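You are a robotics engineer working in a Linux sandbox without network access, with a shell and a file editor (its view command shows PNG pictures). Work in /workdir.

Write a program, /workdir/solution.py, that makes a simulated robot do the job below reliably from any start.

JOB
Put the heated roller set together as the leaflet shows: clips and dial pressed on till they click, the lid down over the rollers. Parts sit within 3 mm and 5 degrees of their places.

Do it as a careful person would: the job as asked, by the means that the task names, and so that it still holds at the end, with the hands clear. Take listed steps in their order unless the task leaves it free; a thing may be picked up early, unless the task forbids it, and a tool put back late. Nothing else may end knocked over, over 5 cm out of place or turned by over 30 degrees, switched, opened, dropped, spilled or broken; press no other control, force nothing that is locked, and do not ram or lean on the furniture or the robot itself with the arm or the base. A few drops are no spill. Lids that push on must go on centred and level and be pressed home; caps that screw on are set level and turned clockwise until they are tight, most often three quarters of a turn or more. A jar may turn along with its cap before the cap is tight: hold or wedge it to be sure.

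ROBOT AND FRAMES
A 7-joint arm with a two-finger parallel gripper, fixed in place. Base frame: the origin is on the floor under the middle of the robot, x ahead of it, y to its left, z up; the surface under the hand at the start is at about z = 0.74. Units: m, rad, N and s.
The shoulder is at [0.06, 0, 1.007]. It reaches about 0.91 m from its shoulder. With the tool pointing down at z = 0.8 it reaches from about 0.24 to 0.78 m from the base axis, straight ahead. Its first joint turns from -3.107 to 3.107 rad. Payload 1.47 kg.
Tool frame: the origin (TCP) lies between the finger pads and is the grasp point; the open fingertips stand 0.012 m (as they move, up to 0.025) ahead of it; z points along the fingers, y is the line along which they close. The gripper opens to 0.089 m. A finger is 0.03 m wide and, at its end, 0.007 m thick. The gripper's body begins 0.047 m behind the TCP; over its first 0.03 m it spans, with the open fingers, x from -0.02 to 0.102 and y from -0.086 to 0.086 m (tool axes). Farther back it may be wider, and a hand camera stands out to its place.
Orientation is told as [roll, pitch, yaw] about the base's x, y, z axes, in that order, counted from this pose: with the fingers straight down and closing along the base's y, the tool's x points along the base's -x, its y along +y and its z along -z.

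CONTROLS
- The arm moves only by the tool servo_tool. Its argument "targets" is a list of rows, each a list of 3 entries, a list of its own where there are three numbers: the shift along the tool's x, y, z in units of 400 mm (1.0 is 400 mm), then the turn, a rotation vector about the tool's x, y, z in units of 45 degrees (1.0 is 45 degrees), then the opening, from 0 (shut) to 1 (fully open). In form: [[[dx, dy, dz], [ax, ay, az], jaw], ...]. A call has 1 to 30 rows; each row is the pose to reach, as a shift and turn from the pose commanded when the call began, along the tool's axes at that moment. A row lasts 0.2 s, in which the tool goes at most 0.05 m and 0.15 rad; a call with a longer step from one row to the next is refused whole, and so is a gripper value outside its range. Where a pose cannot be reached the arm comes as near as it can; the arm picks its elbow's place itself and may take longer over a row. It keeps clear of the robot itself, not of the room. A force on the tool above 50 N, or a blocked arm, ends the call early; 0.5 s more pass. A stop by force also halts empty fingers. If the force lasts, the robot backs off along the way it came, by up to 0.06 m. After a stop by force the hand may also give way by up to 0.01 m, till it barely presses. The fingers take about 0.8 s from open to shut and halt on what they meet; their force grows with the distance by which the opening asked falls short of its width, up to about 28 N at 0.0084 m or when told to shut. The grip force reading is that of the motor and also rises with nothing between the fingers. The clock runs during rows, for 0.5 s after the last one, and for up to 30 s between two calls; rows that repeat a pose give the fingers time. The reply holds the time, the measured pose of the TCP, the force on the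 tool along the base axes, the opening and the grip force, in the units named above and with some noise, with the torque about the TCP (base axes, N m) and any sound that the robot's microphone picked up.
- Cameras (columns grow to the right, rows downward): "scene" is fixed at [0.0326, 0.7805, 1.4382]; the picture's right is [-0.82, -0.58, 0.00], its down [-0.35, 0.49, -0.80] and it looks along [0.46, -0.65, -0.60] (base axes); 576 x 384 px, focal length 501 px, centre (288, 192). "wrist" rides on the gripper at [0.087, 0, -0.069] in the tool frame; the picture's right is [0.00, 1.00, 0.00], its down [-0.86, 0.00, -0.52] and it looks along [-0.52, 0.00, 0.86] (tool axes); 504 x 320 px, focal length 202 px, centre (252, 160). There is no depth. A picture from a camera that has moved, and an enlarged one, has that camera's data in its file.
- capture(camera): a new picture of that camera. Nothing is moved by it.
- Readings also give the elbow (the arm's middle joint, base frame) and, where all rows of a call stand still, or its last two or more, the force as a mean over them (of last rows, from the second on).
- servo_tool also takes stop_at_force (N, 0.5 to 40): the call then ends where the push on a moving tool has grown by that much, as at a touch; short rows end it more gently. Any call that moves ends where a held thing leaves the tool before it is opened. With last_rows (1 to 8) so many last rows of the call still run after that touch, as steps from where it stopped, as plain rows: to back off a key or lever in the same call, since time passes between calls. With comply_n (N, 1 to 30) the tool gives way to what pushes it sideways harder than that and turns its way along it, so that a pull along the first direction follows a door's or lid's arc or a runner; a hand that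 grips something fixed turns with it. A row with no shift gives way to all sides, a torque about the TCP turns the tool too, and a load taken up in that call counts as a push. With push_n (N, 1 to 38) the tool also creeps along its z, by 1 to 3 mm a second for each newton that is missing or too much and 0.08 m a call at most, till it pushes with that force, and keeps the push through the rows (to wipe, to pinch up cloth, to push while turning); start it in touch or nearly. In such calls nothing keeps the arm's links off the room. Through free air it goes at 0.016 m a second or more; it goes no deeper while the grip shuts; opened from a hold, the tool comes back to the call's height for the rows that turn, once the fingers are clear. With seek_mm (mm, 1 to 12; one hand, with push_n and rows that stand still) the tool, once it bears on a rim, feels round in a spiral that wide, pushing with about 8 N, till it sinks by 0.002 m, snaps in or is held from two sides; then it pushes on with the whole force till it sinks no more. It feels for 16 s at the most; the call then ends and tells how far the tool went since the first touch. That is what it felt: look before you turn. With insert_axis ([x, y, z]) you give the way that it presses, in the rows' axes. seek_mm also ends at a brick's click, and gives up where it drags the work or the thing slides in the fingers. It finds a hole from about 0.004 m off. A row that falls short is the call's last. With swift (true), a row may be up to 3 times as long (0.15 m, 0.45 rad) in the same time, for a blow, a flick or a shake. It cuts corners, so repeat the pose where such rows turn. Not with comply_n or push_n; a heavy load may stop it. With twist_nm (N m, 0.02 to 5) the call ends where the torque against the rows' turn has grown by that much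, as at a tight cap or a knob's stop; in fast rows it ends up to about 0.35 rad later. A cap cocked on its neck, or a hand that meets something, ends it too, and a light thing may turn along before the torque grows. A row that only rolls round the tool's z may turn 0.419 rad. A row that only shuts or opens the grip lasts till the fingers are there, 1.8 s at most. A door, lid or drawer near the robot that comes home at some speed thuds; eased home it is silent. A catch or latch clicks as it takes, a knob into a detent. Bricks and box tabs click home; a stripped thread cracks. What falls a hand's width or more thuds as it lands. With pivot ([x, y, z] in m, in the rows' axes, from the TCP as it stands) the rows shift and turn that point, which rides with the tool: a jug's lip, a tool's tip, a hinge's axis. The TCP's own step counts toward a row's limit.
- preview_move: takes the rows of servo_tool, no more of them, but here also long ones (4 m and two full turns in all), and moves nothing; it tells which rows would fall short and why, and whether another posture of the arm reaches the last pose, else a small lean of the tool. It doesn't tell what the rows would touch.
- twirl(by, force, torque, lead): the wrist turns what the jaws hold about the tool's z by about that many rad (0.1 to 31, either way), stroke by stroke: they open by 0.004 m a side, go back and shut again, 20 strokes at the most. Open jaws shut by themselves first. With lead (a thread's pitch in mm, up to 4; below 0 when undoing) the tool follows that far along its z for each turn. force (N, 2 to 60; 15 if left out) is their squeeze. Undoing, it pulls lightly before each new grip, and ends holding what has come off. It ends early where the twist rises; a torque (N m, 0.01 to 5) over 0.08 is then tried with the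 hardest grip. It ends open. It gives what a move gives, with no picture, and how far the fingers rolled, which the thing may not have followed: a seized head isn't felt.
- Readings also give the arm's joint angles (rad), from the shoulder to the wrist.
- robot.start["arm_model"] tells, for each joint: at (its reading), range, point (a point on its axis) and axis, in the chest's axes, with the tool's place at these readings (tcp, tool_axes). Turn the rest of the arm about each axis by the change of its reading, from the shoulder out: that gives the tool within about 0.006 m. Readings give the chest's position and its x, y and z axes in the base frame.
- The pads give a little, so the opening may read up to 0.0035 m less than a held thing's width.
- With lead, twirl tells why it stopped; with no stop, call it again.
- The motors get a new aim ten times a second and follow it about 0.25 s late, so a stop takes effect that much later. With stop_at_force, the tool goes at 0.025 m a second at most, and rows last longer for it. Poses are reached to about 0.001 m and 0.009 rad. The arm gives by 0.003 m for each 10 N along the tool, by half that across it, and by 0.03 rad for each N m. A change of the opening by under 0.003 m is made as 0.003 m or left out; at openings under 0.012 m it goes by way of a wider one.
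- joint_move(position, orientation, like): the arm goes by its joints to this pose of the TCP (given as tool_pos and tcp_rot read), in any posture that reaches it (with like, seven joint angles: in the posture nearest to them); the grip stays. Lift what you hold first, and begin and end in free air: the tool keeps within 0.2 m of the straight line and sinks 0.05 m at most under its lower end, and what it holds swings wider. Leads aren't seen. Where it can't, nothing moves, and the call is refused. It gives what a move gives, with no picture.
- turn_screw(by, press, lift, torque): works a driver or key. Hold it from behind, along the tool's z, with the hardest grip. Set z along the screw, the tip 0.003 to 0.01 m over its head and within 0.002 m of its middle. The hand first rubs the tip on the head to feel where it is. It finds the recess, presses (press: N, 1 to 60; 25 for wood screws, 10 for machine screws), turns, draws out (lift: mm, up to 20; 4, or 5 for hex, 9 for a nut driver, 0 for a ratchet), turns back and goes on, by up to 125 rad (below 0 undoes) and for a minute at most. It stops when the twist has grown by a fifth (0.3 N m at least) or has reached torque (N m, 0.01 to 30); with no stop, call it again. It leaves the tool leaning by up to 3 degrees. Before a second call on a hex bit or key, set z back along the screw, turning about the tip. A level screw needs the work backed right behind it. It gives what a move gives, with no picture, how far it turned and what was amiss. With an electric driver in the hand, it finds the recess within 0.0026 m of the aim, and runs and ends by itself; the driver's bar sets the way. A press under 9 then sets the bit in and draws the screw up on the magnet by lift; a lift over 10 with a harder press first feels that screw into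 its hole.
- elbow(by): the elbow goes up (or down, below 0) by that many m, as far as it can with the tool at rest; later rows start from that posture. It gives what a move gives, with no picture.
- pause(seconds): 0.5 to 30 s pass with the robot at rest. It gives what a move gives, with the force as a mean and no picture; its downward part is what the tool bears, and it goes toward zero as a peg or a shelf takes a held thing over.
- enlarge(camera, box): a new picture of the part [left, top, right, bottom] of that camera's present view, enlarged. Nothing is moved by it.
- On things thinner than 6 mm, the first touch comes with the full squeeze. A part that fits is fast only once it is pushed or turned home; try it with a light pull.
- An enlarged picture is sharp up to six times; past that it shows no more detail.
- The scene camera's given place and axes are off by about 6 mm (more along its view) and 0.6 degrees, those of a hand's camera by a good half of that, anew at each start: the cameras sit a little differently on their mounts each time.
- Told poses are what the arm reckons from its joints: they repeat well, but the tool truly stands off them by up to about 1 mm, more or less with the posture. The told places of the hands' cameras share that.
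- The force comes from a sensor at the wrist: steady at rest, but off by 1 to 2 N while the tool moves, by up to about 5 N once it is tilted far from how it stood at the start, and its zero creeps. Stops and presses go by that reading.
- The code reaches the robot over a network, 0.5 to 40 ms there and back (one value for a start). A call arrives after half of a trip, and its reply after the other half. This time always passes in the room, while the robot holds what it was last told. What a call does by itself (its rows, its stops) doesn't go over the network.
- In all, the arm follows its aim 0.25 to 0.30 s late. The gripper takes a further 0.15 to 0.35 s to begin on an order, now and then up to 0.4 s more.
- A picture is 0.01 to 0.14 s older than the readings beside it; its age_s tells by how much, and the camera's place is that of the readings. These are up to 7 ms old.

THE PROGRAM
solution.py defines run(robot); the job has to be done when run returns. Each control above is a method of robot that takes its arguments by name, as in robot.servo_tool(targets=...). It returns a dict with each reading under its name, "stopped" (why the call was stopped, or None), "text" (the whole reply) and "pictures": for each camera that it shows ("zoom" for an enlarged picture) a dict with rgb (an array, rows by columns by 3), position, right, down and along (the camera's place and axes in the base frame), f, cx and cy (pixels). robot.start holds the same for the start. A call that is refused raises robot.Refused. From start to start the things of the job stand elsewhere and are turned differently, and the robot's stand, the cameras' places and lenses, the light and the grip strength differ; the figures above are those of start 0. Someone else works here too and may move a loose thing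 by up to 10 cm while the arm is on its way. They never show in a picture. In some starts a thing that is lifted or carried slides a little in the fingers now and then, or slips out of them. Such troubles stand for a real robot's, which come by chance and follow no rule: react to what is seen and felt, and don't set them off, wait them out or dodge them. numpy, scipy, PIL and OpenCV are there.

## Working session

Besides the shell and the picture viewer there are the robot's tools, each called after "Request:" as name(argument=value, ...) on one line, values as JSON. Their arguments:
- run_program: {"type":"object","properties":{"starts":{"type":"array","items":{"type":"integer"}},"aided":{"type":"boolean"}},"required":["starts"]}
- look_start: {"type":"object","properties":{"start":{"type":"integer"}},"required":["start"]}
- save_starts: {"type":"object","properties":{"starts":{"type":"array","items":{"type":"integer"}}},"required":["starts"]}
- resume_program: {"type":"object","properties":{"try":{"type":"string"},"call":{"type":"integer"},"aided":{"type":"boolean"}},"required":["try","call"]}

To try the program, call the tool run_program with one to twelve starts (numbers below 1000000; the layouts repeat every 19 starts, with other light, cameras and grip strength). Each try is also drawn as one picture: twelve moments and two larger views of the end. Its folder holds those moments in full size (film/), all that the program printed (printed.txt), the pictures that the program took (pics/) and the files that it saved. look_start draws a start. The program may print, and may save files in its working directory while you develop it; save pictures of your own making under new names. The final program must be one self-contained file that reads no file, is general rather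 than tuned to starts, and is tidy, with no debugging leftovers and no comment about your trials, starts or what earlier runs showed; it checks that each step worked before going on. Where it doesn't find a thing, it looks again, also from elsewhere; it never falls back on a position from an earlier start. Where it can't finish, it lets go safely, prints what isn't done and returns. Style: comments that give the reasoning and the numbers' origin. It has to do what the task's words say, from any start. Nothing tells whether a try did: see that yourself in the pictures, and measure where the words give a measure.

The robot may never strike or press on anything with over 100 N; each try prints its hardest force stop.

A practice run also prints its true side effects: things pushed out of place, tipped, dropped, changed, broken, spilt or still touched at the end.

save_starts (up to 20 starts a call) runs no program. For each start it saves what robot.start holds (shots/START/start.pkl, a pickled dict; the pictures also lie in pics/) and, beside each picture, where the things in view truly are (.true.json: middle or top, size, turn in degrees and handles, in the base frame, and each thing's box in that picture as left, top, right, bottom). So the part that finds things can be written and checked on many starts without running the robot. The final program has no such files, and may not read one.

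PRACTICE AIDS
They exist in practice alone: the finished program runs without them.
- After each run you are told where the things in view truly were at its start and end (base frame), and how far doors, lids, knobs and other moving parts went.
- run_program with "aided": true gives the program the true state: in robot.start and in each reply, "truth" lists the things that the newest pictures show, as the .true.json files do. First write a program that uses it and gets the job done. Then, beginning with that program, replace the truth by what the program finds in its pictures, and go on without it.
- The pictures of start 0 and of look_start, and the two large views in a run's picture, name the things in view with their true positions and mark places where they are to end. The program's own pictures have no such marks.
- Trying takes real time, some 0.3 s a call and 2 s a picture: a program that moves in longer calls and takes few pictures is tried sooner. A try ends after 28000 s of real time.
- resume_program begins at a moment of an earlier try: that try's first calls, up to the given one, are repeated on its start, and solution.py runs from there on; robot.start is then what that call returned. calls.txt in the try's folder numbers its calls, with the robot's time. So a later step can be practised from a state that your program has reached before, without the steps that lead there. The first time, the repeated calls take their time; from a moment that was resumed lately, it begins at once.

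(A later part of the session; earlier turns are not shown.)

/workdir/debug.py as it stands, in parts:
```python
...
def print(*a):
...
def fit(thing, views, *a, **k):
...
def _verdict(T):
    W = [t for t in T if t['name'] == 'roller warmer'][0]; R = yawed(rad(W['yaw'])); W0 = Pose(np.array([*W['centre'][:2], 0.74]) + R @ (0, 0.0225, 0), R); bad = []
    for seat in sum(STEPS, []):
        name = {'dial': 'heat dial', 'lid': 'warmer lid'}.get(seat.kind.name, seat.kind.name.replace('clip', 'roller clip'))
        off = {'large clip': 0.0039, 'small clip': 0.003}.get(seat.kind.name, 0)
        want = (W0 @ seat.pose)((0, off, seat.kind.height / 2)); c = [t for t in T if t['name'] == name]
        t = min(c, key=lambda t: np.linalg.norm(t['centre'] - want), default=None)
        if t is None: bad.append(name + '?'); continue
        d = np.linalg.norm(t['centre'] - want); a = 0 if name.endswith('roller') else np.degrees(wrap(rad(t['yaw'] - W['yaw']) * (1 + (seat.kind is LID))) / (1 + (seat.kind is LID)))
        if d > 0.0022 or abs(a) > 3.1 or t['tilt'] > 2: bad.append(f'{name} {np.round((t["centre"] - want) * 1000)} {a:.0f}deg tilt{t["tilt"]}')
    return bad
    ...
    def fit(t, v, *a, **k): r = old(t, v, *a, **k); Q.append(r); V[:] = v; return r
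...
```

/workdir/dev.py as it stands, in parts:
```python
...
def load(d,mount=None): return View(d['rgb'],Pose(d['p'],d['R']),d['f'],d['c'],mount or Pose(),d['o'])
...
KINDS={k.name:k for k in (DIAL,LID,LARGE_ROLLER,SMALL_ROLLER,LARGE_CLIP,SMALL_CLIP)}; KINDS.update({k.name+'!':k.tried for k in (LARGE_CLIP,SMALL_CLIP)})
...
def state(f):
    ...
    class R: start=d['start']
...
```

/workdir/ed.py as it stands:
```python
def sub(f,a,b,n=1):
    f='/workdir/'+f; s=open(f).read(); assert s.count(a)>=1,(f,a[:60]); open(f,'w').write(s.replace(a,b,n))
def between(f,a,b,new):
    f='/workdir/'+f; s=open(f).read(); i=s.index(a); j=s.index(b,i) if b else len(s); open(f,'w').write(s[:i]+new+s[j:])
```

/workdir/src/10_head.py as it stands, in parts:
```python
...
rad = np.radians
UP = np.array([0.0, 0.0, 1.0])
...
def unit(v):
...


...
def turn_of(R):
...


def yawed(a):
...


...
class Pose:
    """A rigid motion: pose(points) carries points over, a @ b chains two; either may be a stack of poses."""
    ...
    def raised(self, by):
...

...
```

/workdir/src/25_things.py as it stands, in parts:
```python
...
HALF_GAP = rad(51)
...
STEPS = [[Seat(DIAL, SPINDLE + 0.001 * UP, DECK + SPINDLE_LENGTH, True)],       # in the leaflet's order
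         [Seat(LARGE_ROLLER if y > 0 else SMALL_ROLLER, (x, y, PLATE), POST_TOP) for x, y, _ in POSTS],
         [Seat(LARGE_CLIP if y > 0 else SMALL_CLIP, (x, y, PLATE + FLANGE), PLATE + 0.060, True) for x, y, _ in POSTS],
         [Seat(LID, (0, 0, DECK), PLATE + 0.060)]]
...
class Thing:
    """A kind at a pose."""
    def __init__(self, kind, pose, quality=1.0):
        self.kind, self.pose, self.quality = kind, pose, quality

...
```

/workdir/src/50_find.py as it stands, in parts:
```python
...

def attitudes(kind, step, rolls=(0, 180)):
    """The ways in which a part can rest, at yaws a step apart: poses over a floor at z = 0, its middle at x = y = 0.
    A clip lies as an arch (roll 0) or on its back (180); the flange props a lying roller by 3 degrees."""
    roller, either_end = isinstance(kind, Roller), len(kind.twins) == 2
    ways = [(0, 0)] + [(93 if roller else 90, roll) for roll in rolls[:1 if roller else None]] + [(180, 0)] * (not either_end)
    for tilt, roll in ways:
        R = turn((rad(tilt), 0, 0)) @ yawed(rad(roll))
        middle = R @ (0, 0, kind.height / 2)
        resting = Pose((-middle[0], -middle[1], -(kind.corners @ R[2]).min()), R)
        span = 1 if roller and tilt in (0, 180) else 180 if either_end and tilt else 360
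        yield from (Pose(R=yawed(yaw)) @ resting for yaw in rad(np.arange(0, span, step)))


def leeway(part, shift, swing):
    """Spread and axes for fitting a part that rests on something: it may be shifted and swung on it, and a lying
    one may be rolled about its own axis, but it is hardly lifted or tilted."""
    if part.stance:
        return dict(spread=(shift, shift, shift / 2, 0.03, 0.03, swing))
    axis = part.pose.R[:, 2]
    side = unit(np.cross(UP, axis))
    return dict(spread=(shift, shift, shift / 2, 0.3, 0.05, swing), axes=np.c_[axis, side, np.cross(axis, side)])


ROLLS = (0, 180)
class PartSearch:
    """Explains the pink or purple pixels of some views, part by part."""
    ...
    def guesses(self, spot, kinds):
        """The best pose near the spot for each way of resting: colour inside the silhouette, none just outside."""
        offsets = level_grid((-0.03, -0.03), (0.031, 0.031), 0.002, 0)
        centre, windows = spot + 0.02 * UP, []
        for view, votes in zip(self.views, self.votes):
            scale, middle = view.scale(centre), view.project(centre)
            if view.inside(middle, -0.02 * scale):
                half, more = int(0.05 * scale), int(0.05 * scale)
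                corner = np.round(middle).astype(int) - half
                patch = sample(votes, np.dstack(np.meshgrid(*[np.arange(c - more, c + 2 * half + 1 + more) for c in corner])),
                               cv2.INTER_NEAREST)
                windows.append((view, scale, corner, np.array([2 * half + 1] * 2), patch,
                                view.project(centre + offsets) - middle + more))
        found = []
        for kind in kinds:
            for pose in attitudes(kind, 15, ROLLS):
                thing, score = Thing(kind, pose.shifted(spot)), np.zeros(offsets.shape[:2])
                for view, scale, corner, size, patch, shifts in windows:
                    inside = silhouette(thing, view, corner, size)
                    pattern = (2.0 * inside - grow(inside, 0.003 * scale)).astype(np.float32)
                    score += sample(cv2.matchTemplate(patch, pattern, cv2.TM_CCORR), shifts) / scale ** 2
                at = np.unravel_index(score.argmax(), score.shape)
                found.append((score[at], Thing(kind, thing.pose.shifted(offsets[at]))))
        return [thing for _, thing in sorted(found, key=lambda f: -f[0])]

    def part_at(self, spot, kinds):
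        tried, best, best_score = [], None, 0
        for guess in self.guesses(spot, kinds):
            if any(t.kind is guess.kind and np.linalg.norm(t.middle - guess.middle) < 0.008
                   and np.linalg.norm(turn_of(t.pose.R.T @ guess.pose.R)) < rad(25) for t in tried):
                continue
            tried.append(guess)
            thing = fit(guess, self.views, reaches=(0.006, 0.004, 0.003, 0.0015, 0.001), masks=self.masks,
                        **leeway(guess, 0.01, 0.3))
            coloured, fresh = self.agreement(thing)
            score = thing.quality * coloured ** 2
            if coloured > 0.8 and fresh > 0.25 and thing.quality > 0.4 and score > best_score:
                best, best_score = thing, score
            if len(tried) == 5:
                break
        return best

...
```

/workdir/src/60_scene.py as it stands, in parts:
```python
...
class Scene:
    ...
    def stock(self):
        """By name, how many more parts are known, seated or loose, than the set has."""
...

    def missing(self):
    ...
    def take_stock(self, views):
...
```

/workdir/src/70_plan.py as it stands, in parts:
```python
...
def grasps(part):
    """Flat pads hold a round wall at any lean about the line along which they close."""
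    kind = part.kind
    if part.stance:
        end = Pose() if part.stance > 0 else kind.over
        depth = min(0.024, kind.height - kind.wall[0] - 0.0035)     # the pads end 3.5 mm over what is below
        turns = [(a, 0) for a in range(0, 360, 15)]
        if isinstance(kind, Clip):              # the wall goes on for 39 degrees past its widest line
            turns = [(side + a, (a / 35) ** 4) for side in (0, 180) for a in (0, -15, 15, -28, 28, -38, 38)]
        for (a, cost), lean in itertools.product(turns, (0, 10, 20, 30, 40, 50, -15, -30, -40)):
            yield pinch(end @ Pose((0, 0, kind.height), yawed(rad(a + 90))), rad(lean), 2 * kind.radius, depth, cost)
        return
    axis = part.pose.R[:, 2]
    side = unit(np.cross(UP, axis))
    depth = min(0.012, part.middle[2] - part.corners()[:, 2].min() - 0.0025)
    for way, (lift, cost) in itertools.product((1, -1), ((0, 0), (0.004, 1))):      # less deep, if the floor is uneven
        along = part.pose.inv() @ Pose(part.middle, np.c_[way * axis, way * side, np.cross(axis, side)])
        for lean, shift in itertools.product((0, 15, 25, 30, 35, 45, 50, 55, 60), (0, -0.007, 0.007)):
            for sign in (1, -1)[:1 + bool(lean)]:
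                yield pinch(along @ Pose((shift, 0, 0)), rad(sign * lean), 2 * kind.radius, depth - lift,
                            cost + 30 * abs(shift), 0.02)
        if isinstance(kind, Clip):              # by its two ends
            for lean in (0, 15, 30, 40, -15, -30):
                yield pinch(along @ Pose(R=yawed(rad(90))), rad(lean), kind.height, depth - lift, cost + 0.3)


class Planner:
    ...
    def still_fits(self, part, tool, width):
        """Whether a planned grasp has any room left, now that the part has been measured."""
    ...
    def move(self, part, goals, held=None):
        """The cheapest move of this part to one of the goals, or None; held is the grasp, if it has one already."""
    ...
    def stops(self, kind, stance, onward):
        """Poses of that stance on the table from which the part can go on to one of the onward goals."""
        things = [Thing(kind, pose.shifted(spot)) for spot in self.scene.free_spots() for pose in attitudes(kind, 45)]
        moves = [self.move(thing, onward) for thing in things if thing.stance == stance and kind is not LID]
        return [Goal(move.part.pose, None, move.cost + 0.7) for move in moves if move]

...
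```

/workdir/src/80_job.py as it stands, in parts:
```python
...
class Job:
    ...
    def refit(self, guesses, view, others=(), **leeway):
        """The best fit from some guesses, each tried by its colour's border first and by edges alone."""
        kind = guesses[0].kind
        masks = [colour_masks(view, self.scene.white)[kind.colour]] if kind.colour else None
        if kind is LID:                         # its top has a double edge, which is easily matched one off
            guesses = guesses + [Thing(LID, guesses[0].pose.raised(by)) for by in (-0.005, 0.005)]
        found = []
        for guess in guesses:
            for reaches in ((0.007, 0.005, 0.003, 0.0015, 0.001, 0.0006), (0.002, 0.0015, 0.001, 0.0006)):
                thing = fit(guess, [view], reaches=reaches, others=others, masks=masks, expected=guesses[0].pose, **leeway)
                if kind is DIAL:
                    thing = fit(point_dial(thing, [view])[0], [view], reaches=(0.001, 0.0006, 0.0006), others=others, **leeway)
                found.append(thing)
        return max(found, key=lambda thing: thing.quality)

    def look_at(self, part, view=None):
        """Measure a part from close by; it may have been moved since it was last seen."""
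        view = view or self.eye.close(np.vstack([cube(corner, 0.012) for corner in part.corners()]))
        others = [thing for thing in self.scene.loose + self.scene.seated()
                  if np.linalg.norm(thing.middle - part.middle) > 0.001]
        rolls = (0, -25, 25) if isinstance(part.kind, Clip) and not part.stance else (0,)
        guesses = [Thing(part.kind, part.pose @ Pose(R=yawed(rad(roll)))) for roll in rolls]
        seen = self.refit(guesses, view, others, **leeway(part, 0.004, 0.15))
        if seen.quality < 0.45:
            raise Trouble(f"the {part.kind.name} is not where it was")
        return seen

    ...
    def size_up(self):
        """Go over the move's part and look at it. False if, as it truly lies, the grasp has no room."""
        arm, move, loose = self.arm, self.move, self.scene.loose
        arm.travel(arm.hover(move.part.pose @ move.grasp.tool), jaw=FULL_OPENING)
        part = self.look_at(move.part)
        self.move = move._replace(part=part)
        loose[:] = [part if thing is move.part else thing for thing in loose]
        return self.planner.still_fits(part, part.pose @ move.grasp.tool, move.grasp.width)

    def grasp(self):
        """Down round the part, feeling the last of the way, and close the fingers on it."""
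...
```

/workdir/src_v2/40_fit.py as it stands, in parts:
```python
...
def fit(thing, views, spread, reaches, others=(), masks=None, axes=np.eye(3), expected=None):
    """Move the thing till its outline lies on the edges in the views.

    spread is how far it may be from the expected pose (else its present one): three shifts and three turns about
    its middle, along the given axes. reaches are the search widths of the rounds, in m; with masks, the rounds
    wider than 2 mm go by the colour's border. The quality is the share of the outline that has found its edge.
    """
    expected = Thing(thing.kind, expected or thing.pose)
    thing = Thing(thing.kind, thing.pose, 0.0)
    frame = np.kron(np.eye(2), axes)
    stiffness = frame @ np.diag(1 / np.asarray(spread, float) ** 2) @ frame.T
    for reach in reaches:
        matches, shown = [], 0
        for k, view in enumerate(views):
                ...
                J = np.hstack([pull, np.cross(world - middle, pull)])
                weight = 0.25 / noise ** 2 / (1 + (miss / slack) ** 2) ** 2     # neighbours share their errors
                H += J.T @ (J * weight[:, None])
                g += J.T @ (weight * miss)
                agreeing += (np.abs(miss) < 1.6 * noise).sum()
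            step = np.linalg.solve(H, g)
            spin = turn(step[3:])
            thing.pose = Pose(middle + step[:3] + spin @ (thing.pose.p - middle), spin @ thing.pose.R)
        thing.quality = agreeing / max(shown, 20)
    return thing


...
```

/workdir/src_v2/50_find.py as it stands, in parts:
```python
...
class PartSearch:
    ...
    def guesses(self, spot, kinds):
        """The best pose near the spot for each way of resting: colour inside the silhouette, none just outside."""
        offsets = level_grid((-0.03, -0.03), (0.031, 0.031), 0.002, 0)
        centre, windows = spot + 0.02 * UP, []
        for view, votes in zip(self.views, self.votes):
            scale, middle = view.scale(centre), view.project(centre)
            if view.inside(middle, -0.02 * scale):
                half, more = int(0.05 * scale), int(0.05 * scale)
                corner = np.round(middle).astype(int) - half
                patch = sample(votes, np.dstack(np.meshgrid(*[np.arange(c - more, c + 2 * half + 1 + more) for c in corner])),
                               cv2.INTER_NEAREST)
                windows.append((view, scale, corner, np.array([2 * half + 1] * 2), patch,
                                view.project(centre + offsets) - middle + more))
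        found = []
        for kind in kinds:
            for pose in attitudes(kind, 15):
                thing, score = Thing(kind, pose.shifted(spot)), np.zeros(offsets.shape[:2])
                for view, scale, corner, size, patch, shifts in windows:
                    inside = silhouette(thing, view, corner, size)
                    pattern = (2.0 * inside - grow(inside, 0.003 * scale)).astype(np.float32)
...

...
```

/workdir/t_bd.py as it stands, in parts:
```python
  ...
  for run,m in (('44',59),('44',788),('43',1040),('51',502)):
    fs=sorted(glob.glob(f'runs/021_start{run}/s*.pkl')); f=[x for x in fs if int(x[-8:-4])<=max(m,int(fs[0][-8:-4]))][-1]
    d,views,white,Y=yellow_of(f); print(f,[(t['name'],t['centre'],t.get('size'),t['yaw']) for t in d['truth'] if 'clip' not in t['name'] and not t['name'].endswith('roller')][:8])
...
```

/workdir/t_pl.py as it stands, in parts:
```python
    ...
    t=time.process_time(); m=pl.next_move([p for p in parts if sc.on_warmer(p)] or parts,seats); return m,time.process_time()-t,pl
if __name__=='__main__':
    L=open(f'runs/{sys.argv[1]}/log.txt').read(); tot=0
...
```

```bash
cd /workdir; cat > t_roll.py <<'E'
from dev import *
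import re
job=state('runs/021_start51/m0237.pkl')
def roll(P): return np.degrees(np.arctan2(P.R[2,0],P.R[2,1]))
for d in sorted(glob.glob('runs/021_start*')):
    for m in re.finditer(r'\[(\d+)\]   look (\w+ \w+) q(0\.[0-7]\d)',open(d+'/log.txt').read()):
        r=pickle.load(open(f'{d}/r{int(m[1]):04d}.pkl','rb')); v=load(r['view'],Pose(*r['mount'])); job.scene.white=r['white']
        part=Thing(KINDS[r['kind']],Pose(*r['guess'])); job.scene.loose=[Thing(KINDS[n],Pose(p,R)) for n,p,R in r['others']]; job.scene.filled=[]
        try: s=job.look_at(part,v); print(d[-2:],m[1],m[2],m[3],'st',part.stance,'->',round(s.quality,2),'roll %.0f -> %.0f'%(roll(part.pose),roll(s.pose)),s.middle)
        except Trouble as e: print(d[-2:],m[1],m[2],m[3],e)
E
timeout 500 python3 t_roll.py
```

```text
43 326 small clip 0.79 st 0 -> 0.82 roll 0 -> 6 [ 0.5753 -0.2636  0.7582]
43 600 large clip 0.58 st 0 -> 0.88 roll 179 -> -151 [ 0.386  -0.1957  0.7603]
43 872 small clip 0.74 st 0 -> 0.78 roll 180 -> -177 [0.4018 0.2959 0.7562]
44 356 small clip 0.73 st 0 -> 0.7 roll -0 -> 13 [ 0.7184 -0.2391  0.7575]
44 508 large clip 0.49 st 0 -> 0.85 roll 179 -> 151 [ 0.6169 -0.2226  0.7679]
45 291 small clip 0.72 st 0 -> 0.77 roll -1 -> -6 [ 0.6695 -0.3897  0.7574]
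45 397 large clip 0.79 st 0 -> 0.79 roll -0 -> 2 [ 0.6741 -0.1877  0.7607]
45 437 large clip 0.79 st 0 -> 0.85 roll -0 -> -12 [ 0.413  -0.4079  0.7529]
45 478 small clip 0.75 st 0 -> 0.78 roll 1 -> 35 [ 0.7265 -0.3197  0.7578]
46 307 large clip 0.77 st 0 -> 0.79 roll 1 -> 4 [ 0.5136 -0.2377  0.7535]
46 506 small clip 0.77 st 0 -> 0.79 roll -0 -> 6 [ 0.448  -0.2188  0.7506]
46 584 small clip 0.73 st 1 -> 0.73 roll 39 -> -2 [ 0.3803 -0.3085  0.765 ]
47 380 small clip 0.77 st 0 -> 0.79 roll 0 -> 2 [ 0.6617 -0.2554  0.7578]
47 778 small clip 0.77 st 1 -> 0.77 roll -55 -> 3 [ 0.591  -0.0855  0.8141]
48 286 small clip 0.73 st 0 -> 0.73 roll 0 -> -2 [ 0.5151 -0.2846  0.7505]
48 545 large clip 0.78 st 0 -> 0.84 roll 0 -> -3 [ 0.4505 -0.2131  0.7531]
48 584 small clip 0.73 st 0 -> 0.83 roll 0 -> 1 [ 0.7383 -0.3964  0.7585]
48 603 small clip 0.73 st 0 -> 0.85 roll -0 -> 11 [ 0.4504 -0.2127  0.7501]
48 678 small clip 0.78 st -1 -> 0.78 roll 98 -> 9 [ 0.653  -0.0953  0.8142]
48 788 large clip 0.59 st 0 -> 0.94 roll 180 -> -151 [ 0.3031 -0.4405  0.7635]
49 285 large clip 0.79 st 0 -> 0.78 roll 1 -> -3 [ 0.5466 -0.2498  0.7604]
49 427 small clip 0.75 st 0 -> 0.79 roll -0 -> -36 [0.4445 0.1795 0.7499]
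49 521 small clip 0.75 st 0 -> 0.74 roll 0 -> -12 [0.4443 0.1777 0.7497]
49 578 small clip 0.76 st 0 -> 0.79 roll 0 -> -36 [ 0.6268 -0.1423  0.7577]
49 596 small clip 0.79 st -1 -> 0.79 roll -90 -> 169 [0.3798 0.3259 0.7639]
49 953 small clip 0.73 st 0 -> 0.78 roll 0 -> 37 [ 0.4475 -0.1522  0.7499]
49 970 small clip 0.79 st -1 -> 0.79 roll -90 -> 164 [0.3008 0.4011 0.7637]
49 1056 small clip 0.66 st 0 -> 0.89 roll -177 -> -170 [0.4537 0.3425 0.7631]
49 1307 large clip 0.62 st 0 -> 0.93 roll 178 -> 151 [0.3916 0.2593 0.7614]
50 491 large clip 0.71 st -1 -> 0.71 roll -90 -> -8 [0.439  0.2036 0.7674]
50 514 small clip 0.76 st 0 -> 0.77 roll 0 -> 14 [ 0.7198 -0.2995  0.7585]
50 580 small clip 0.72 st 0 -> 0.78 roll 0 -> -29 [ 0.7349 -0.3546  0.7587]
50 601 small clip 0.74 st 0 -> 0.78 roll 0 -> -2 [ 0.499  -0.0087  0.7504]
50 794 large clip 0.73 st 1 -> 0.73 roll 0 -> -13 [0.4366 0.2493 0.7668]
50 1322 large clip 0.28 the large clip is not where it was
51 264 small clip 0.75 st 0 -> 0.79 roll -0 -> 37 [ 0.6056 -0.2183  0.7582]
51 321 large clip 0.77 st 0 -> 0.67 roll 0 -> -10 [ 0.6657 -0.2134  0.7611]
51 360 small clip 0.74 st 0 -> 0.81 roll 0 -> -36 [ 0.3878 -0.3158  0.7502]
51 420 small clip 0.75 st 0 -> 0.8 roll 0 -> 37 [0.4282 0.2569 0.7505]
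51 868 large clip 0.78 st 0 -> 0.84 roll 1 -> -9 [ 0.3842 -0.2513  0.7533]
51 994 small clip 0.79 st 0 -> 0.8 roll 0 -> -22 [ 0.7692 -0.2716  0.7542]
51 1012 small clip 0.74 st 0 -> 0.77 roll -0 -> -0 [ 0.3281 -0.3676  0.7506]
52 257 small clip 0.74 st 0 -> 0.8 roll 1 -> 37 [ 0.6732 -0.367   0.7582]
52 303 small clip 0.77 st -1 -> 0.77 roll -158 -> 80 [ 0.6576 -0.0138  0.814 ]
52 353 small clip 0.56 st 0 -> 0.84 roll -179 -> 151 [ 0.5207 -0.128   0.7961]
53 321 small clip 0.74 st 0 -> 0.76 roll 1 -> 0 [ 0.4473 -0.2934  0.7497]
53 410 small clip 0.78 st 0 -> 0.84 roll 179 -> 178 [ 0.5791 -0.2618  0.7633]
53 449 large clip 0.78 st 1 -> 0.78 roll 0 -> -163 [ 0.4295 -0.1073  0.763 ]
53 637 small clip 0.75 st 0 -> 0.84 roll 180 -> 177 [ 0.4045 -0.2484  0.7555]
53 659 small clip 0.74 st 0 -> 0.79 roll 0 -> 12 [ 0.5985 -0.4003  0.7572]
53 706 small clip 0.70 st 0 -> 0.67 roll 0 -> -7 [ 0.6103 -0.3633  0.7618]
53 723 small clip 0.63 st -1 -> 0.63 roll -90 -> -161 [ 0.3208 -0.3859  0.7625]
53 750 small clip 0.70 st -1 -> 0.7 roll -121 -> -156 [0.7059 0.0159 0.8131]
53 768 small clip 0.72 st -1 -> 0.72 roll 0 -> 174 [ 0.4029 -0.2928  0.7646]
53 785 small clip 0.17 the small clip is not where it was
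53 832 small clip 0.57 st 0 -> 0.87 roll -180 -> -153 [ 0.3314 -0.333   0.7553]
54 363 small clip 0.78 st 0 -> 0.8 roll 0 -> 36 [ 0.6456 -0.3019  0.7581]
54 380 small clip 0.77 st -1 -> 0.77 roll -90 -> -173 [ 0.4713 -0.0995  0.7645]
54 420 small clip 0.78 st -1 -> 0.78 roll -90 -> -167 [ 0.4709 -0.1002  0.7644]
54 444 small clip 0.74 st 0 -> 0.8 roll 0 -> -13 [ 0.3887 -0.3077  0.7501]
54 461 small clip 0.78 st 1 -> 0.78 roll 0 -> 175 [ 0.4716 -0.1005  0.7641]
54 502 small clip 0.75 st 0 -> 0.84 roll 0 -> -8 [ 0.4718 -0.1008  0.7504]
54 649 large clip 0.79 st -1 -> 0.79 roll -90 -> -168 [ 0.4715 -0.0996  0.7638]
54 803 large clip 0.79 st 1 -> 0.79 roll 0 -> 175 [0.4972 0.0227 0.7637]
```

```bash
cd /workdir; python3 - <<'E'
from ed import *
between('src/50_find.py','def leeway','ROLLS = (0','''def rocks(part):
    """Whether it can rest at more than one roll about its own axis; a clip that lies on both its lips cannot."""
    return not part.stance and not (isinstance(part.kind, Clip) and part.pose.R[2, 1] > 0.8)


def leeway(part, shift, swing):
    """Spread and axes for fitting a part that rests on something: it may be shifted, swung and perhaps rolled,
    but it is hardly lifted or tilted."""
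    if part.stance:
        return dict(spread=(shift, shift, shift / 2, 0.03, 0.03, swing))
    axis = part.pose.R[:, 2]
    side = unit(np.cross(UP, axis))
    return dict(spread=(shift, shift, shift / 2, 0.3 if rocks(part) else 0.03, 0.03, swing),
                axes=np.c_[axis, side, np.cross(axis, side)])


''')
sub('src/80_job.py',"rolls = (0, -25, 25) if isinstance(part.kind, Clip) and not part.stance else (0,)","rolls = (0, -29, 29) if isinstance(part.kind, Clip) and rocks(part) else (0,)")
E
cat > t_st.py <<'E'
import dev
from dev import *
def roll(P): return np.degrees(np.arctan2(P.R[2,0],P.R[2,1]))
def restock(f):
    d=pickle.load(open(f,'rb')); job=state(sorted(glob.glob(f[:f.rindex('/')]+'/m*.pkl'))[0]); sc=job.scene
    m=Pose(*d['mount']); views=[load(v,m) for v in d['survey']]; sc.warmer=Pose(*d['warmer']); sc.arm.table=d['table']; sc.filled=[s for st,fl in zip(STEPS,d['filled']) for s,x in zip(st,fl) if x]
    return d,job,views
def err(p,T):
    c=[t for t in T if t['name']=={'dial':'heat dial','lid':'warmer lid'}.get(p.kind.name,p.kind.name.replace('clip','roller clip'))]
    off={'large clip':.0039,'small clip':.003}.get(p.kind.name,0); P=p.pose((0,off,p.kind.height/2))
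    t=min(c,key=lambda t:np.linalg.norm(t['centre']-P),default=None)
    return (np.linalg.norm(t['centre']-P)*1000,t['tilt']) if t else (-1,-1)
if __name__=='__main__':
  for run,n in (('43',600),('44',508),('48',788),('49',1307),('52',353),('53',832),('50',1322),('53',785)):
    f=[x for x in sorted(glob.glob(f'runs/021_start{run}/s*.pkl')) if x[-8:-4].isdigit() and int(x[-8:-4])<n][-1]
    d,job,views=restock(f)
    for dev.ROLLS in ((0,180),(0,180,151,-151)):
        t=time.process_time(); job.scene.take_stock(views)
        print(f[-14:],len(dev.ROLLS),'%.0fs'%(time.process_time()-t),dict(job.scene.stock()+job.scene.missing()),[f'q{p.quality:.2f} r{roll(p.pose):.0f} e{err(p,d["truth"])[0]:.1f}' for p in job.scene.loose if p.kind.colour and (rocks(p) or err(p,d["truth"])[0]>3)])
E
timeout 580 python3 t_st.py
```

```text
rt43/s0596.pkl 2 9s {} ['q0.64 r172 e2.4']
rt43/s0596.pkl 4 10s {} ['q0.78 r-150 e1.4']
rt44/s0504.pkl 2 8s {} ['q0.68 r-170 e2.9']
rt44/s0504.pkl 4 8s {} ['q0.78 r-151 e1.5']
rt48/s0784.pkl 2 5s {} ['q0.58 r-171 e2.7']
rt48/s0784.pkl 4 5s {} ['q0.70 r150 e2.0']
rt49/s1303.pkl 2 11s {} ['q0.55 r-166 e2.2']
rt49/s1303.pkl 4 11s {} ['q0.79 r-150 e1.5']
rt52/s0349.pkl 2 10s {} ['q0.58 r-1 e5.2']
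rt52/s0349.pkl 4 11s {} ['q0.72 r-150 e0.4']
rt53/s0828.pkl 2 6s {} ['q0.63 r167 e1.5']
rt53/s0828.pkl 4 6s {} ['q0.79 r150 e0.7']
rt50/s1318.pkl 2 8s {'large roller': 1} ['q0.84 r-1 e1.4', 'q0.42 r0 e8.8']
rt50/s1318.pkl 4 9s {'large roller': 1} ['q0.84 r-1 e1.4', 'q0.47 r-153 e1.9']
rt53/s0702.pkl 2 6s {} ['q0.86 r-151 e0.8']
rt53/s0702.pkl 4 6s {} ['q0.86 r-151 e0.8']
```

```bash
cd /workdir; python3 - <<'E'
from ed import *
sub('src/50_find.py',"ROLLS = (0, 180)\n","")
sub('src/50_find.py',"def attitudes(kind, step, rolls=(0, 180)):","def attitudes(kind, step, rolls=(0, 180, 151, -151)):")
sub('src/50_find.py',"attitudes(kind, 15, ROLLS)","attitudes(kind, 15)")
sub('src/50_find.py',"or on its back (180); the flange props a lying roller by 3 degrees.","or on one of the flats of its back; the flange props a lying roller by 3 degrees.")
sub('src/50_find.py',"len(tried) == 5","len(tried) == 6")
sub('src/70_plan.py',"for pose in attitudes(kind, 45)]\n        moves","for pose in attitudes(kind, 45, (0, 180))]\n        moves")
E
./show.sh 021_start53 762 786; ./show.sh 021_start50 1270 1323 | cut -c1-150; python3 tile.py pics/a.png 2 1.3 runs/021_start53/v0768.jpg runs/021_start53/v077[3-9].jpg runs/021_start53/v0785.jpg runs/021_start50/v1322.jpg
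```

```text
[762]   feel 3 free=False off [ 0.3 -0.8 11.4] F [-0.3  0.6  0.4] o0.0315 click=False
[764] MOVE small clip! [ 0.404  -0.292   0.7621] st-1 cost 3.4 m0.004 L50 tw42 w0.032 -> table [ 0.354 -0.372  0.756] up0 L40 tw51 13s
[768]   look small clip q0.72 [-1.1 -0.8  2.5]mm [ 0.2  1.7 -0. ]deg [ 0.4029 -0.2928  0.7646]
[771]   feel 6 free=True off [-0.4 -0.3  0.7] F [-1.3  1.   0.5] o0.0458 click=False
[776]   hand small clip q0.61 [ 2.8 -0.1 -4.9]mm [ 1.2  4.  -0.1]deg [ 0.3344 -0.3728  0.8768]
[779]   feel 3 free=False off [-0.2 -0.   6.1] F [-0.2  0.4  0. ] o0.0318 click=False
[781] MOVE small clip! [ 0.332 -0.372  0.756] st0 cost 1.6 m0.004 L60 tw55 w0.032 -> seat [0.7069 0.0152 0.7899] up1 L30 tw-75 1s
[785]   look small clip q0.17 [-0.5  0.6  0.1]mm [ 0.2 -1.5  2.1]deg [ 0.3315 -0.3714  0.7562]
[785] PRINT Looking again: the small clip is not where it was.
[1270]   look large clip q0.96 [-1.8  2.9  0. ]mm [ 0.2  0.1 -0.1]deg [ 0.4982 -0.0091  0.7625]
[1273]   feel 6 free=True off [-0.6  0.6 -0.3] F [ 1.5  0.5 -1.5] o0.0556 click=False
[1278]   hand large clip q0.94 [-1.3 -0.1 -0.5]mm [ 0.1 -0.1 -0.1]deg [0.4384 0.1956 0.8886]
[1279]   HEARD thud
[1279]   STOPPED stopped in row 6: the held thing left the tool; the commanded pose is now the measured one [-2.5, 0.5, 2.6]
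[1279] PRINT Looking again: the large clip slipped out of the fingers.
[1318]   warmer q0.60 [ 1.8 -2.3 -1.3]mm [-0.   0.  -1.4]deg [0.6778 0.0577 0.7403] 94.6
[1318] STOCK missing {} loose 4 table 0.7416 mount [-0.0013  0.0016 -0.0009] minq 0.41
[1318] MOVE large clip [0.5607 0.1971 0.7522] st0 cost 1.4 m0.004 L36 tw124 w0.042 -> seat [0.6439 0.0549 0.8343] up-1 L55 tw-1 0s
[1322]   look large clip q0.28 [-1.2  1.8  0.9]mm [-0.6 -0.9  3.2]deg [0.5596 0.1988 0.7531]
[1322] PRINT Looking again: the large clip is not where it was.
```

View /workdir/pics/a.png

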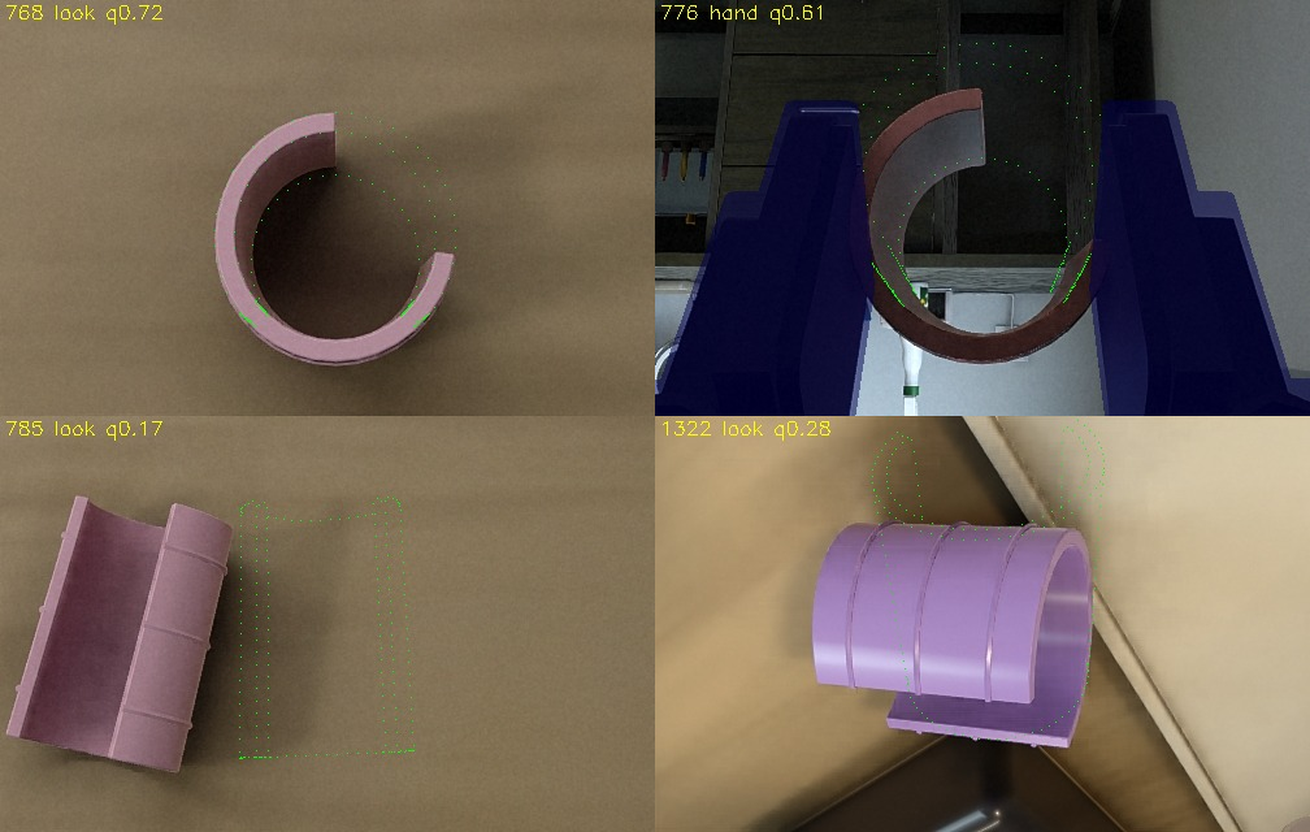

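```bash
cd /workdir; python3 - <<'E'
from ed import *
f='src/80_job.py'
sub(f,'''        return max(found, key=lambda thing: thing.quality)

    def look_at(''','''        best = max(found, key=lambda thing: thing.quality)
        if isinstance(kind, Clip) and best.quality < 0.85:      # with its gap anywhere, 0.7 of a clip's outline fits
            rolled = [fit(Thing(kind, best.pose @ Pose(R=yawed(roll))), [view], (0.003,) * 3 + (0.1,) * 3,
                          (0.003, 0.002, 0.0015, 0.001, 0.0006), others) for roll in rad(np.arange(20, 360, 20))]
            best = max([thing for thing in rolled if thing.quality > best.quality + 0.13] or [best], key=lambda t: t.quality)
        return best

    def look_at(''')
between(f,"        rolls = (0, -29, 29)","        if seen.quality < 0.45","        seen = self.refit([part], view, others, **leeway(part, 0.004, 0.15))\n")
sub(f,"return self.planner.still_fits(part, part.pose @ move.grasp.tool, move.grasp.width)",'''turned = np.linalg.norm(turn_of(part.pose.R @ move.part.pose.R.T)) > rad(12)
        return not turned and self.planner.still_fits(part, part.pose @ move.grasp.tool, move.grasp.width)''')
sub(f,"False if, as it truly lies, the grasp has no room.","False if, as it truly lies, the planned grasp does not suit.")
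f='src/50_find.py'
sub(f,"rolls=(0, 180, 151, -151)","rolls=range(0, 360, 30)")
sub(f,"or on one of the flats of its back;","or on its back (180), or in between if propped;")
f='src/70_plan.py'
sub(f,'''            for sign in (1, -1)[:1 + bool(lean)]:''','''            for sign in (1, -1)[:1 + bool(lean)] if walled else ():''')
sub(f,'''    for way, (lift, cost)''','''    walled = not isinstance(kind, Clip) or abs(side @ part.pose.R[:, 1]) < np.cos(HALF_GAP)     # on both sides
    for way, (lift, cost)''')
E
cat > t_roll.py <<'E'
from dev import *
import re
job=state('runs/021_start51/m0237.pkl'); n=0
def roll(P): return np.degrees(np.arctan2(P.R[2,0],P.R[2,1]))
for d in sorted(glob.glob('runs/021_start*'))[int(sys.argv[1])::2]:
    for m in re.finditer(r'\[(\d+)\]   (look|hand) (\w+ clip) q(0\.[0-7]\d|0\.8[0-4])',open(d+'/log.txt').read()):
        r=pickle.load(open(f'{d}/r{int(m[1]):04d}.pkl','rb')); v=load(r['view'],Pose(*r['mount'])); job.scene.white=r['white']; n+=1
        part=Thing(KINDS[r['kind']],Pose(*r['guess'])); O=[Thing(KINDS[n],Pose(p,R)) for n,p,R in r['others']]
        if m[2]=='look': s=job.refit([part],v,O,**leeway(part,.004,.15))
        else:
            closing=v.tool.R[:,1]; along = part.pose.R[:, 2] if abs(part.pose.R[:, 2] @ closing) < 0.7 else part.pose.R[:, 1]; across=unit(np.cross(closing,along))
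            s=job.refit([Thing(part.kind,part.pose.raised(-x)) for x in (0,.006)],v,spread=(0.001,0.003,0.003,0.1,0.15,0.015),axes=np.c_[closing,np.cross(across,closing),across])
        dr=np.degrees(turn_of(part.pose.R.T@s.pose.R))
        if abs(dr).max()>8 or s.quality<.68: print(d[-2:],m[1],m[2],m[3],m[4],'st',part.stance,'r%.0f'%roll(part.pose),'->',round(s.quality,2),dr.round(0),s.middle)
print(n)
E
timeout 580 python3 t_roll.py 0 > /tmp/a0 & timeout 580 python3 t_roll.py 1 > /tmp/a1; wait; sort /tmp/a0 /tmp/a1
```

```text
43 600 look large clip 0.58 st 0 r179 -> 0.77 [-0. -0. 25.] [ 0.3861 -0.1957  0.7604]
43 608 hand large clip 0.80 st 1 r-156 -> 0.8 [-5.  1. 22.] [0.6717 0.1517 0.8853]
43 903 hand large clip 0.49 st 0 r-180 -> 0.47 [-14.   0.  12.] [0.4057 0.2956 0.89  ]
44 356 look small clip 0.73 st 0 r-0 -> 0.96 [-0. -0. 73.] [ 0.718  -0.2394  0.7577]
44 508 look large clip 0.49 st 0 r179 -> 0.73 [  0.  -0. -23.] [ 0.617  -0.2226  0.7682]
44 516 hand large clip 0.76 st -1 r74 -> 0.76 [  1.   0. -25.] [ 0.495  -0.0778  0.8889]
45 291 look small clip 0.72 st 0 r-1 -> 0.91 [ -0.  -0. -76.] [ 0.6695 -0.3894  0.7574]
48 286 look small clip 0.73 st 0 r0 -> 0.87 [ 0.  0. 60.] [ 0.5152 -0.2846  0.7503]
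48 484 look small clip 0.82 st -1 r79 -> 0.82 [ 2.  0. 14.] [ 0.6485 -0.0377  0.8128]
48 584 look small clip 0.73 st 0 r0 -> 0.94 [-1.  1. 59.] [ 0.7382 -0.3964  0.7584]
48 603 look small clip 0.73 st 0 r-0 -> 0.91 [ -1.  -1. -72.] [ 0.4503 -0.2132  0.7508]
48 706 hand small clip 0.64 st 1 r103 -> 0.65 [ 3. -1. -3.] [ 0.6539 -0.0956  0.8892]
48 788 look large clip 0.59 st 0 r180 -> 0.94 [ 0.  0. 30.] [ 0.3031 -0.4405  0.7635]
48 796 hand large clip 0.53 st -1 r90 -> 0.71 [ 7. -4. 30.] [ 0.475  -0.1004  0.8904]
48 805 look large clip 0.80 st -1 r-90 -> 0.8 [ 0.  0. 20.] [ 0.4802 -0.0962  0.7642]
49 1056 look small clip 0.66 st 0 r-177 -> 0.87 [-8.  1.  6.] [0.4534 0.3423 0.7628]
49 1307 look large clip 0.62 st 0 r178 -> 0.68 [ -2.  -2. -28.] [0.3903 0.2583 0.7616]
49 285 look large clip 0.79 st 0 r1 -> 0.95 [  0.   0. -72.] [ 0.5466 -0.2497  0.7605]
49 427 look small clip 0.75 st 0 r-0 -> 0.88 [  1.   1. -58.] [0.4438 0.1792 0.7501]
49 953 look small clip 0.73 st 0 r0 -> 0.89 [-0.  0. 60.] [ 0.448  -0.1528  0.7498]
50 1322 look large clip 0.28 st 0 r0 -> 0.28 [-1.  3. -0.] [0.5595 0.1989 0.7532]
50 580 look small clip 0.72 st 0 r0 -> 0.98 [  0.  -1. -61.] [ 0.7344 -0.3543  0.7592]
50 601 look small clip 0.74 st 0 r0 -> 0.97 [  1.   1. -72.] [ 0.4987 -0.0085  0.7509]
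50 650 hand small clip 0.55 st 0 r-180 -> 0.56 [-3.  0.  1.] [ 0.3804 -0.2662  0.8831]
51 1012 look small clip 0.74 st 0 r-0 -> 0.91 [ -1.  -0. -68.] [ 0.3273 -0.3675  0.7508]
51 264 look small clip 0.75 st 0 r-0 -> 0.89 [  1.   1. -59.] [ 0.6055 -0.2182  0.7583]
51 321 look large clip 0.77 st 0 r0 -> 0.91 [-0.  0. 70.] [ 0.6656 -0.2137  0.7614]
51 346 hand large clip 0.63 st -1 r116 -> 0.63 [24. -0. -3.] [ 0.7087 -0.022   0.8861]
52 353 look small clip 0.56 st 0 r-179 -> 0.83 [  0.   0. -29.] [ 0.5202 -0.1283  0.7942]
53 321 look small clip 0.74 st 0 r1 -> 0.92 [  1.   1. -74.] [ 0.4475 -0.2929  0.7499]
53 659 look small clip 0.74 st 0 r0 -> 0.9 [-0.  0. 62.] [ 0.5986 -0.4002  0.7574]
53 706 look small clip 0.70 st 0 r0 -> 0.85 [   0.   -1. -151.] [ 0.6101 -0.364   0.7632]
53 714 hand small clip 0.51 st -1 r-125 -> 0.77 [   1.   -2. -147.] [ 0.3202 -0.3855  0.887 ]
53 723 look small clip 0.63 st -1 r-90 -> 0.86 [   0.    1. -150.] [ 0.3215 -0.3865  0.7634]
53 731 hand small clip 0.44 st -1 r148 -> 0.9 [  -0.   -1. -139.] [0.7063 0.0153 0.8864]
53 750 look small clip 0.70 st -1 r-121 -> 0.9 [   0.    1. -135.] [0.7059 0.0159 0.8135]
53 759 hand small clip 0.47 st -1 r-53 -> 0.88 [   0.    4. -131.] [ 0.4057 -0.293   0.8875]
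53 768 look small clip 0.72 st -1 r0 -> 0.96 [   0.    0. -130.] [ 0.4036 -0.2929  0.7643]
53 776 hand small clip 0.61 st 0 r180 -> 0.61 [ 4.  0. -1.] [ 0.3344 -0.3728  0.8768]
53 785 look small clip 0.17 st 0 r180 -> 0.36 [   1.   -3. -124.] [ 0.3314 -0.3695  0.7561]
53 832 look small clip 0.57 st 0 r-180 -> 0.86 [ 1.  0. 27.] [ 0.3314 -0.333   0.7553]
53 842 hand small clip 0.83 st 1 r-58 -> 0.83 [-0. -0. 25.] [0.7054 0.0165 0.8845]
54 444 look small clip 0.74 st 0 r0 -> 0.88 [-0.  0. 59.] [ 0.389  -0.3079  0.7503]
54 502 look small clip 0.75 st 0 r0 -> 0.92 [ 1. -0. 60.] [ 0.4719 -0.1011  0.7506]
61
84
```

```bash
cd /workdir; python3 - <<'E'
from ed import *
sub('src/40_fit.py',"thing.quality = agreeing / max(shown, 20)","thing.quality, thing.support = agreeing / max(shown, 20), agreeing")
sub('src/40_fit.py',"The quality is the share of the outline that has found its edge.","The support is the number of outline points that have found their\n    edge, and the quality their share.")
sub('src/25_things.py',"self.kind, self.pose, self.quality = kind, pose, quality","self.kind, self.pose, self.quality, self.support = kind, pose, quality, 0")
sub('src/80_job.py',"best = max([thing for thing in rolled if thing.quality > best.quality + 0.13] or [best], key=lambda t: t.quality)",
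"better = [t for t in rolled if t.quality > best.quality + 0.05 and t.support > 1.15 * best.support]\n            best = max(better or [best], key=lambda thing: thing.support * thing.quality)")
E
timeout 580 python3 t_roll.py 0 > /tmp/a0 & timeout 580 python3 t_roll.py 1 > /tmp/a1; wait; sort /tmp/a0 /tmp/a1 | cut -c1-75
```

```text
43 1377 look small clip 0.83 st 1 r81 -> 0.9 [ -1.  -0. -62.] [0.5814 0.089
43 600 look large clip 0.58 st 0 r179 -> 0.77 [-0. -0. 25.] [ 0.3861 -0.195
43 608 hand large clip 0.80 st 1 r-156 -> 0.8 [-5.  1. 22.] [0.6717 0.1517 
43 903 hand large clip 0.49 st 0 r-180 -> 0.58 [   1.  -25. -169.] [0.4062 
44 356 look small clip 0.73 st 0 r-0 -> 0.96 [-0. -0. 73.] [ 0.718  -0.2394
44 508 look large clip 0.49 st 0 r179 -> 0.73 [  0.  -0. -23.] [ 0.617  -0.
44 516 hand large clip 0.76 st -1 r74 -> 0.76 [  1.   0. -25.] [ 0.495  -0.
45 291 look small clip 0.72 st 0 r-1 -> 0.88 [-0.  0. 40.] [ 0.6696 -0.3895
45 478 look small clip 0.75 st 0 r1 -> 0.81 [-1. -1. 40.] [ 0.7266 -0.3198 
47 380 look small clip 0.77 st 0 r0 -> 0.83 [ 1. -1. 41.] [ 0.6616 -0.2549 
47 704 look small clip 0.80 st 1 r-55 -> 0.87 [ -1.  -0. -59.] [ 0.5346 -0.
47 754 look small clip 0.81 st 1 r-59 -> 0.89 [ -1.  -0. -65.] [ 0.6475 -0.
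47 778 look small clip 0.77 st 1 r-55 -> 0.85 [ -1.   0. -59.] [ 0.5912 -0.
48 286 look small clip 0.73 st 0 r0 -> 0.79 [  0.   1. -41.] [ 0.5152 -0.28
48 484 look small clip 0.82 st -1 r79 -> 0.82 [ 2.  0. 14.] [ 0.6485 -0.037
48 584 look small clip 0.73 st 0 r0 -> 0.83 [ -1.   0. -45.] [ 0.7383 -0.39
48 603 look small clip 0.73 st 0 r-0 -> 0.91 [ -1.  -1. -72.] [ 0.4503 -0.2
48 706 hand small clip 0.64 st 1 r103 -> 0.65 [ 3. -1. -3.] [ 0.6539 -0.095
48 788 look large clip 0.59 st 0 r180 -> 0.94 [ 0.  0. 30.] [ 0.3031 -0.440
48 796 hand large clip 0.53 st -1 r90 -> 0.71 [ 7. -4. 30.] [ 0.475  -0.100
48 805 look large clip 0.80 st -1 r-90 -> 0.8 [ 0.  0. 20.] [ 0.4802 -0.096
49 1056 look small clip 0.66 st 0 r-177 -> 0.87 [-8.  1.  6.] [0.4534 0.342
49 1307 look large clip 0.62 st 0 r178 -> 0.8 [ -0.  -1. -24.] [0.3918 0.25
49 285 look large clip 0.79 st 0 r1 -> 0.87 [-0. -0. 41.] [ 0.5467 -0.2497 
49 521 look small clip 0.75 st 0 r0 -> 0.81 [ -0.  -1. -41.] [0.4439 0.1776
49 953 look small clip 0.73 st 0 r0 -> 0.79 [ -0.   0. -40.] [ 0.448  -0.15
50 1322 look large clip 0.28 st 0 r0 -> 0.28 [-1.  3. -0.] [0.5595 0.1989 0
50 580 look small clip 0.72 st 0 r0 -> 0.89 [ 0. -1. 45.] [ 0.7342 -0.3544 
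50 601 look small clip 0.74 st 0 r0 -> 0.97 [  1.   1. -72.] [ 0.4987 -0.00
50 650 hand small clip 0.55 st 0 r-180 -> 0.56 [-3.  0.  1.] [ 0.3804 -0.26
51 1012 look small clip 0.74 st 0 r-0 -> 0.8 [ 0.  1. 41.] [ 0.3272 -0.3677
51 264 look small clip 0.75 st 0 r-0 -> 0.81 [  0.  -0. -40.] [ 0.6052 -0.2
51 321 look large clip 0.77 st 0 r0 -> 0.82 [ -0.  -0. -41.] [ 0.6656 -0.21
51 346 hand large clip 0.63 st -1 r116 -> 0.63 [24. -0. -3.] [ 0.7087 -0.02
51 360 look small clip 0.74 st 0 r0 -> 0.79 [-0.  0. 41.] [ 0.3878 -0.3151 
51 420 look small clip 0.75 st 0 r0 -> 0.8 [ 0.  0. 41.] [0.4282 0.2568 0.7
51 994 look small clip 0.79 st 0 r0 -> 0.85 [ 2. -1. 50.] [ 0.7686 -0.2718 
52 257 look small clip 0.74 st 0 r1 -> 0.8 [-1.  1. 40.] [ 0.6733 -0.367   
52 353 look small clip 0.56 st 0 r-179 -> 0.83 [  0.   0. -29.] [ 0.5202 -0
53 321 look small clip 0.74 st 0 r1 -> 0.8 [-0. -0. 40.] [ 0.4476 -0.2931  
53 659 look small clip 0.74 st 0 r0 -> 0.9 [-0.  0. 62.] [ 0.5986 -0.4002  
53 706 look small clip 0.70 st 0 r0 -> 0.85 [   0.   -1. -151.] [ 0.6101 -0
53 714 hand small clip 0.51 st -1 r-125 -> 0.77 [   1.   -2. -147.] [ 0.320
53 723 look small clip 0.63 st -1 r-90 -> 0.86 [   0.    1. -150.] [ 0.3215
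53 731 hand small clip 0.44 st -1 r148 -> 0.9 [  -0.   -1. -139.] [0.7063 0
53 750 look small clip 0.70 st -1 r-121 -> 0.9 [   0.    1. -135.] [0.7059 
53 759 hand small clip 0.47 st -1 r-53 -> 0.88 [   0.    4. -131.] [ 0.4057
53 768 look small clip 0.72 st -1 r0 -> 0.96 [   0.    0. -130.] [ 0.4036 -
53 776 hand small clip 0.61 st 0 r180 -> 0.61 [ 4.  0. -1.] [ 0.3344 -0.372
53 785 look small clip 0.17 st 0 r180 -> 0.19 [-1. -2. -4.] [ 0.3315 -0.371
53 832 look small clip 0.57 st 0 r-180 -> 0.86 [ 1.  0. 27.] [ 0.3314 -0.33
53 842 hand small clip 0.83 st 1 r-58 -> 0.83 [-0. -0. 25.] [0.7054 0.0165 
54 403 look small clip 0.80 st 0 r0 -> 0.85 [-0.  0. 40.] [ 0.6801 -0.3684 
54 444 look small clip 0.74 st 0 r0 -> 0.85 [ -1.  -0. -23.] [ 0.3888 -0.30
54 502 look small clip 0.75 st 0 r0 -> 0.92 [ 1. -0. 60.] [ 0.4719 -0.1011 
61
84
```

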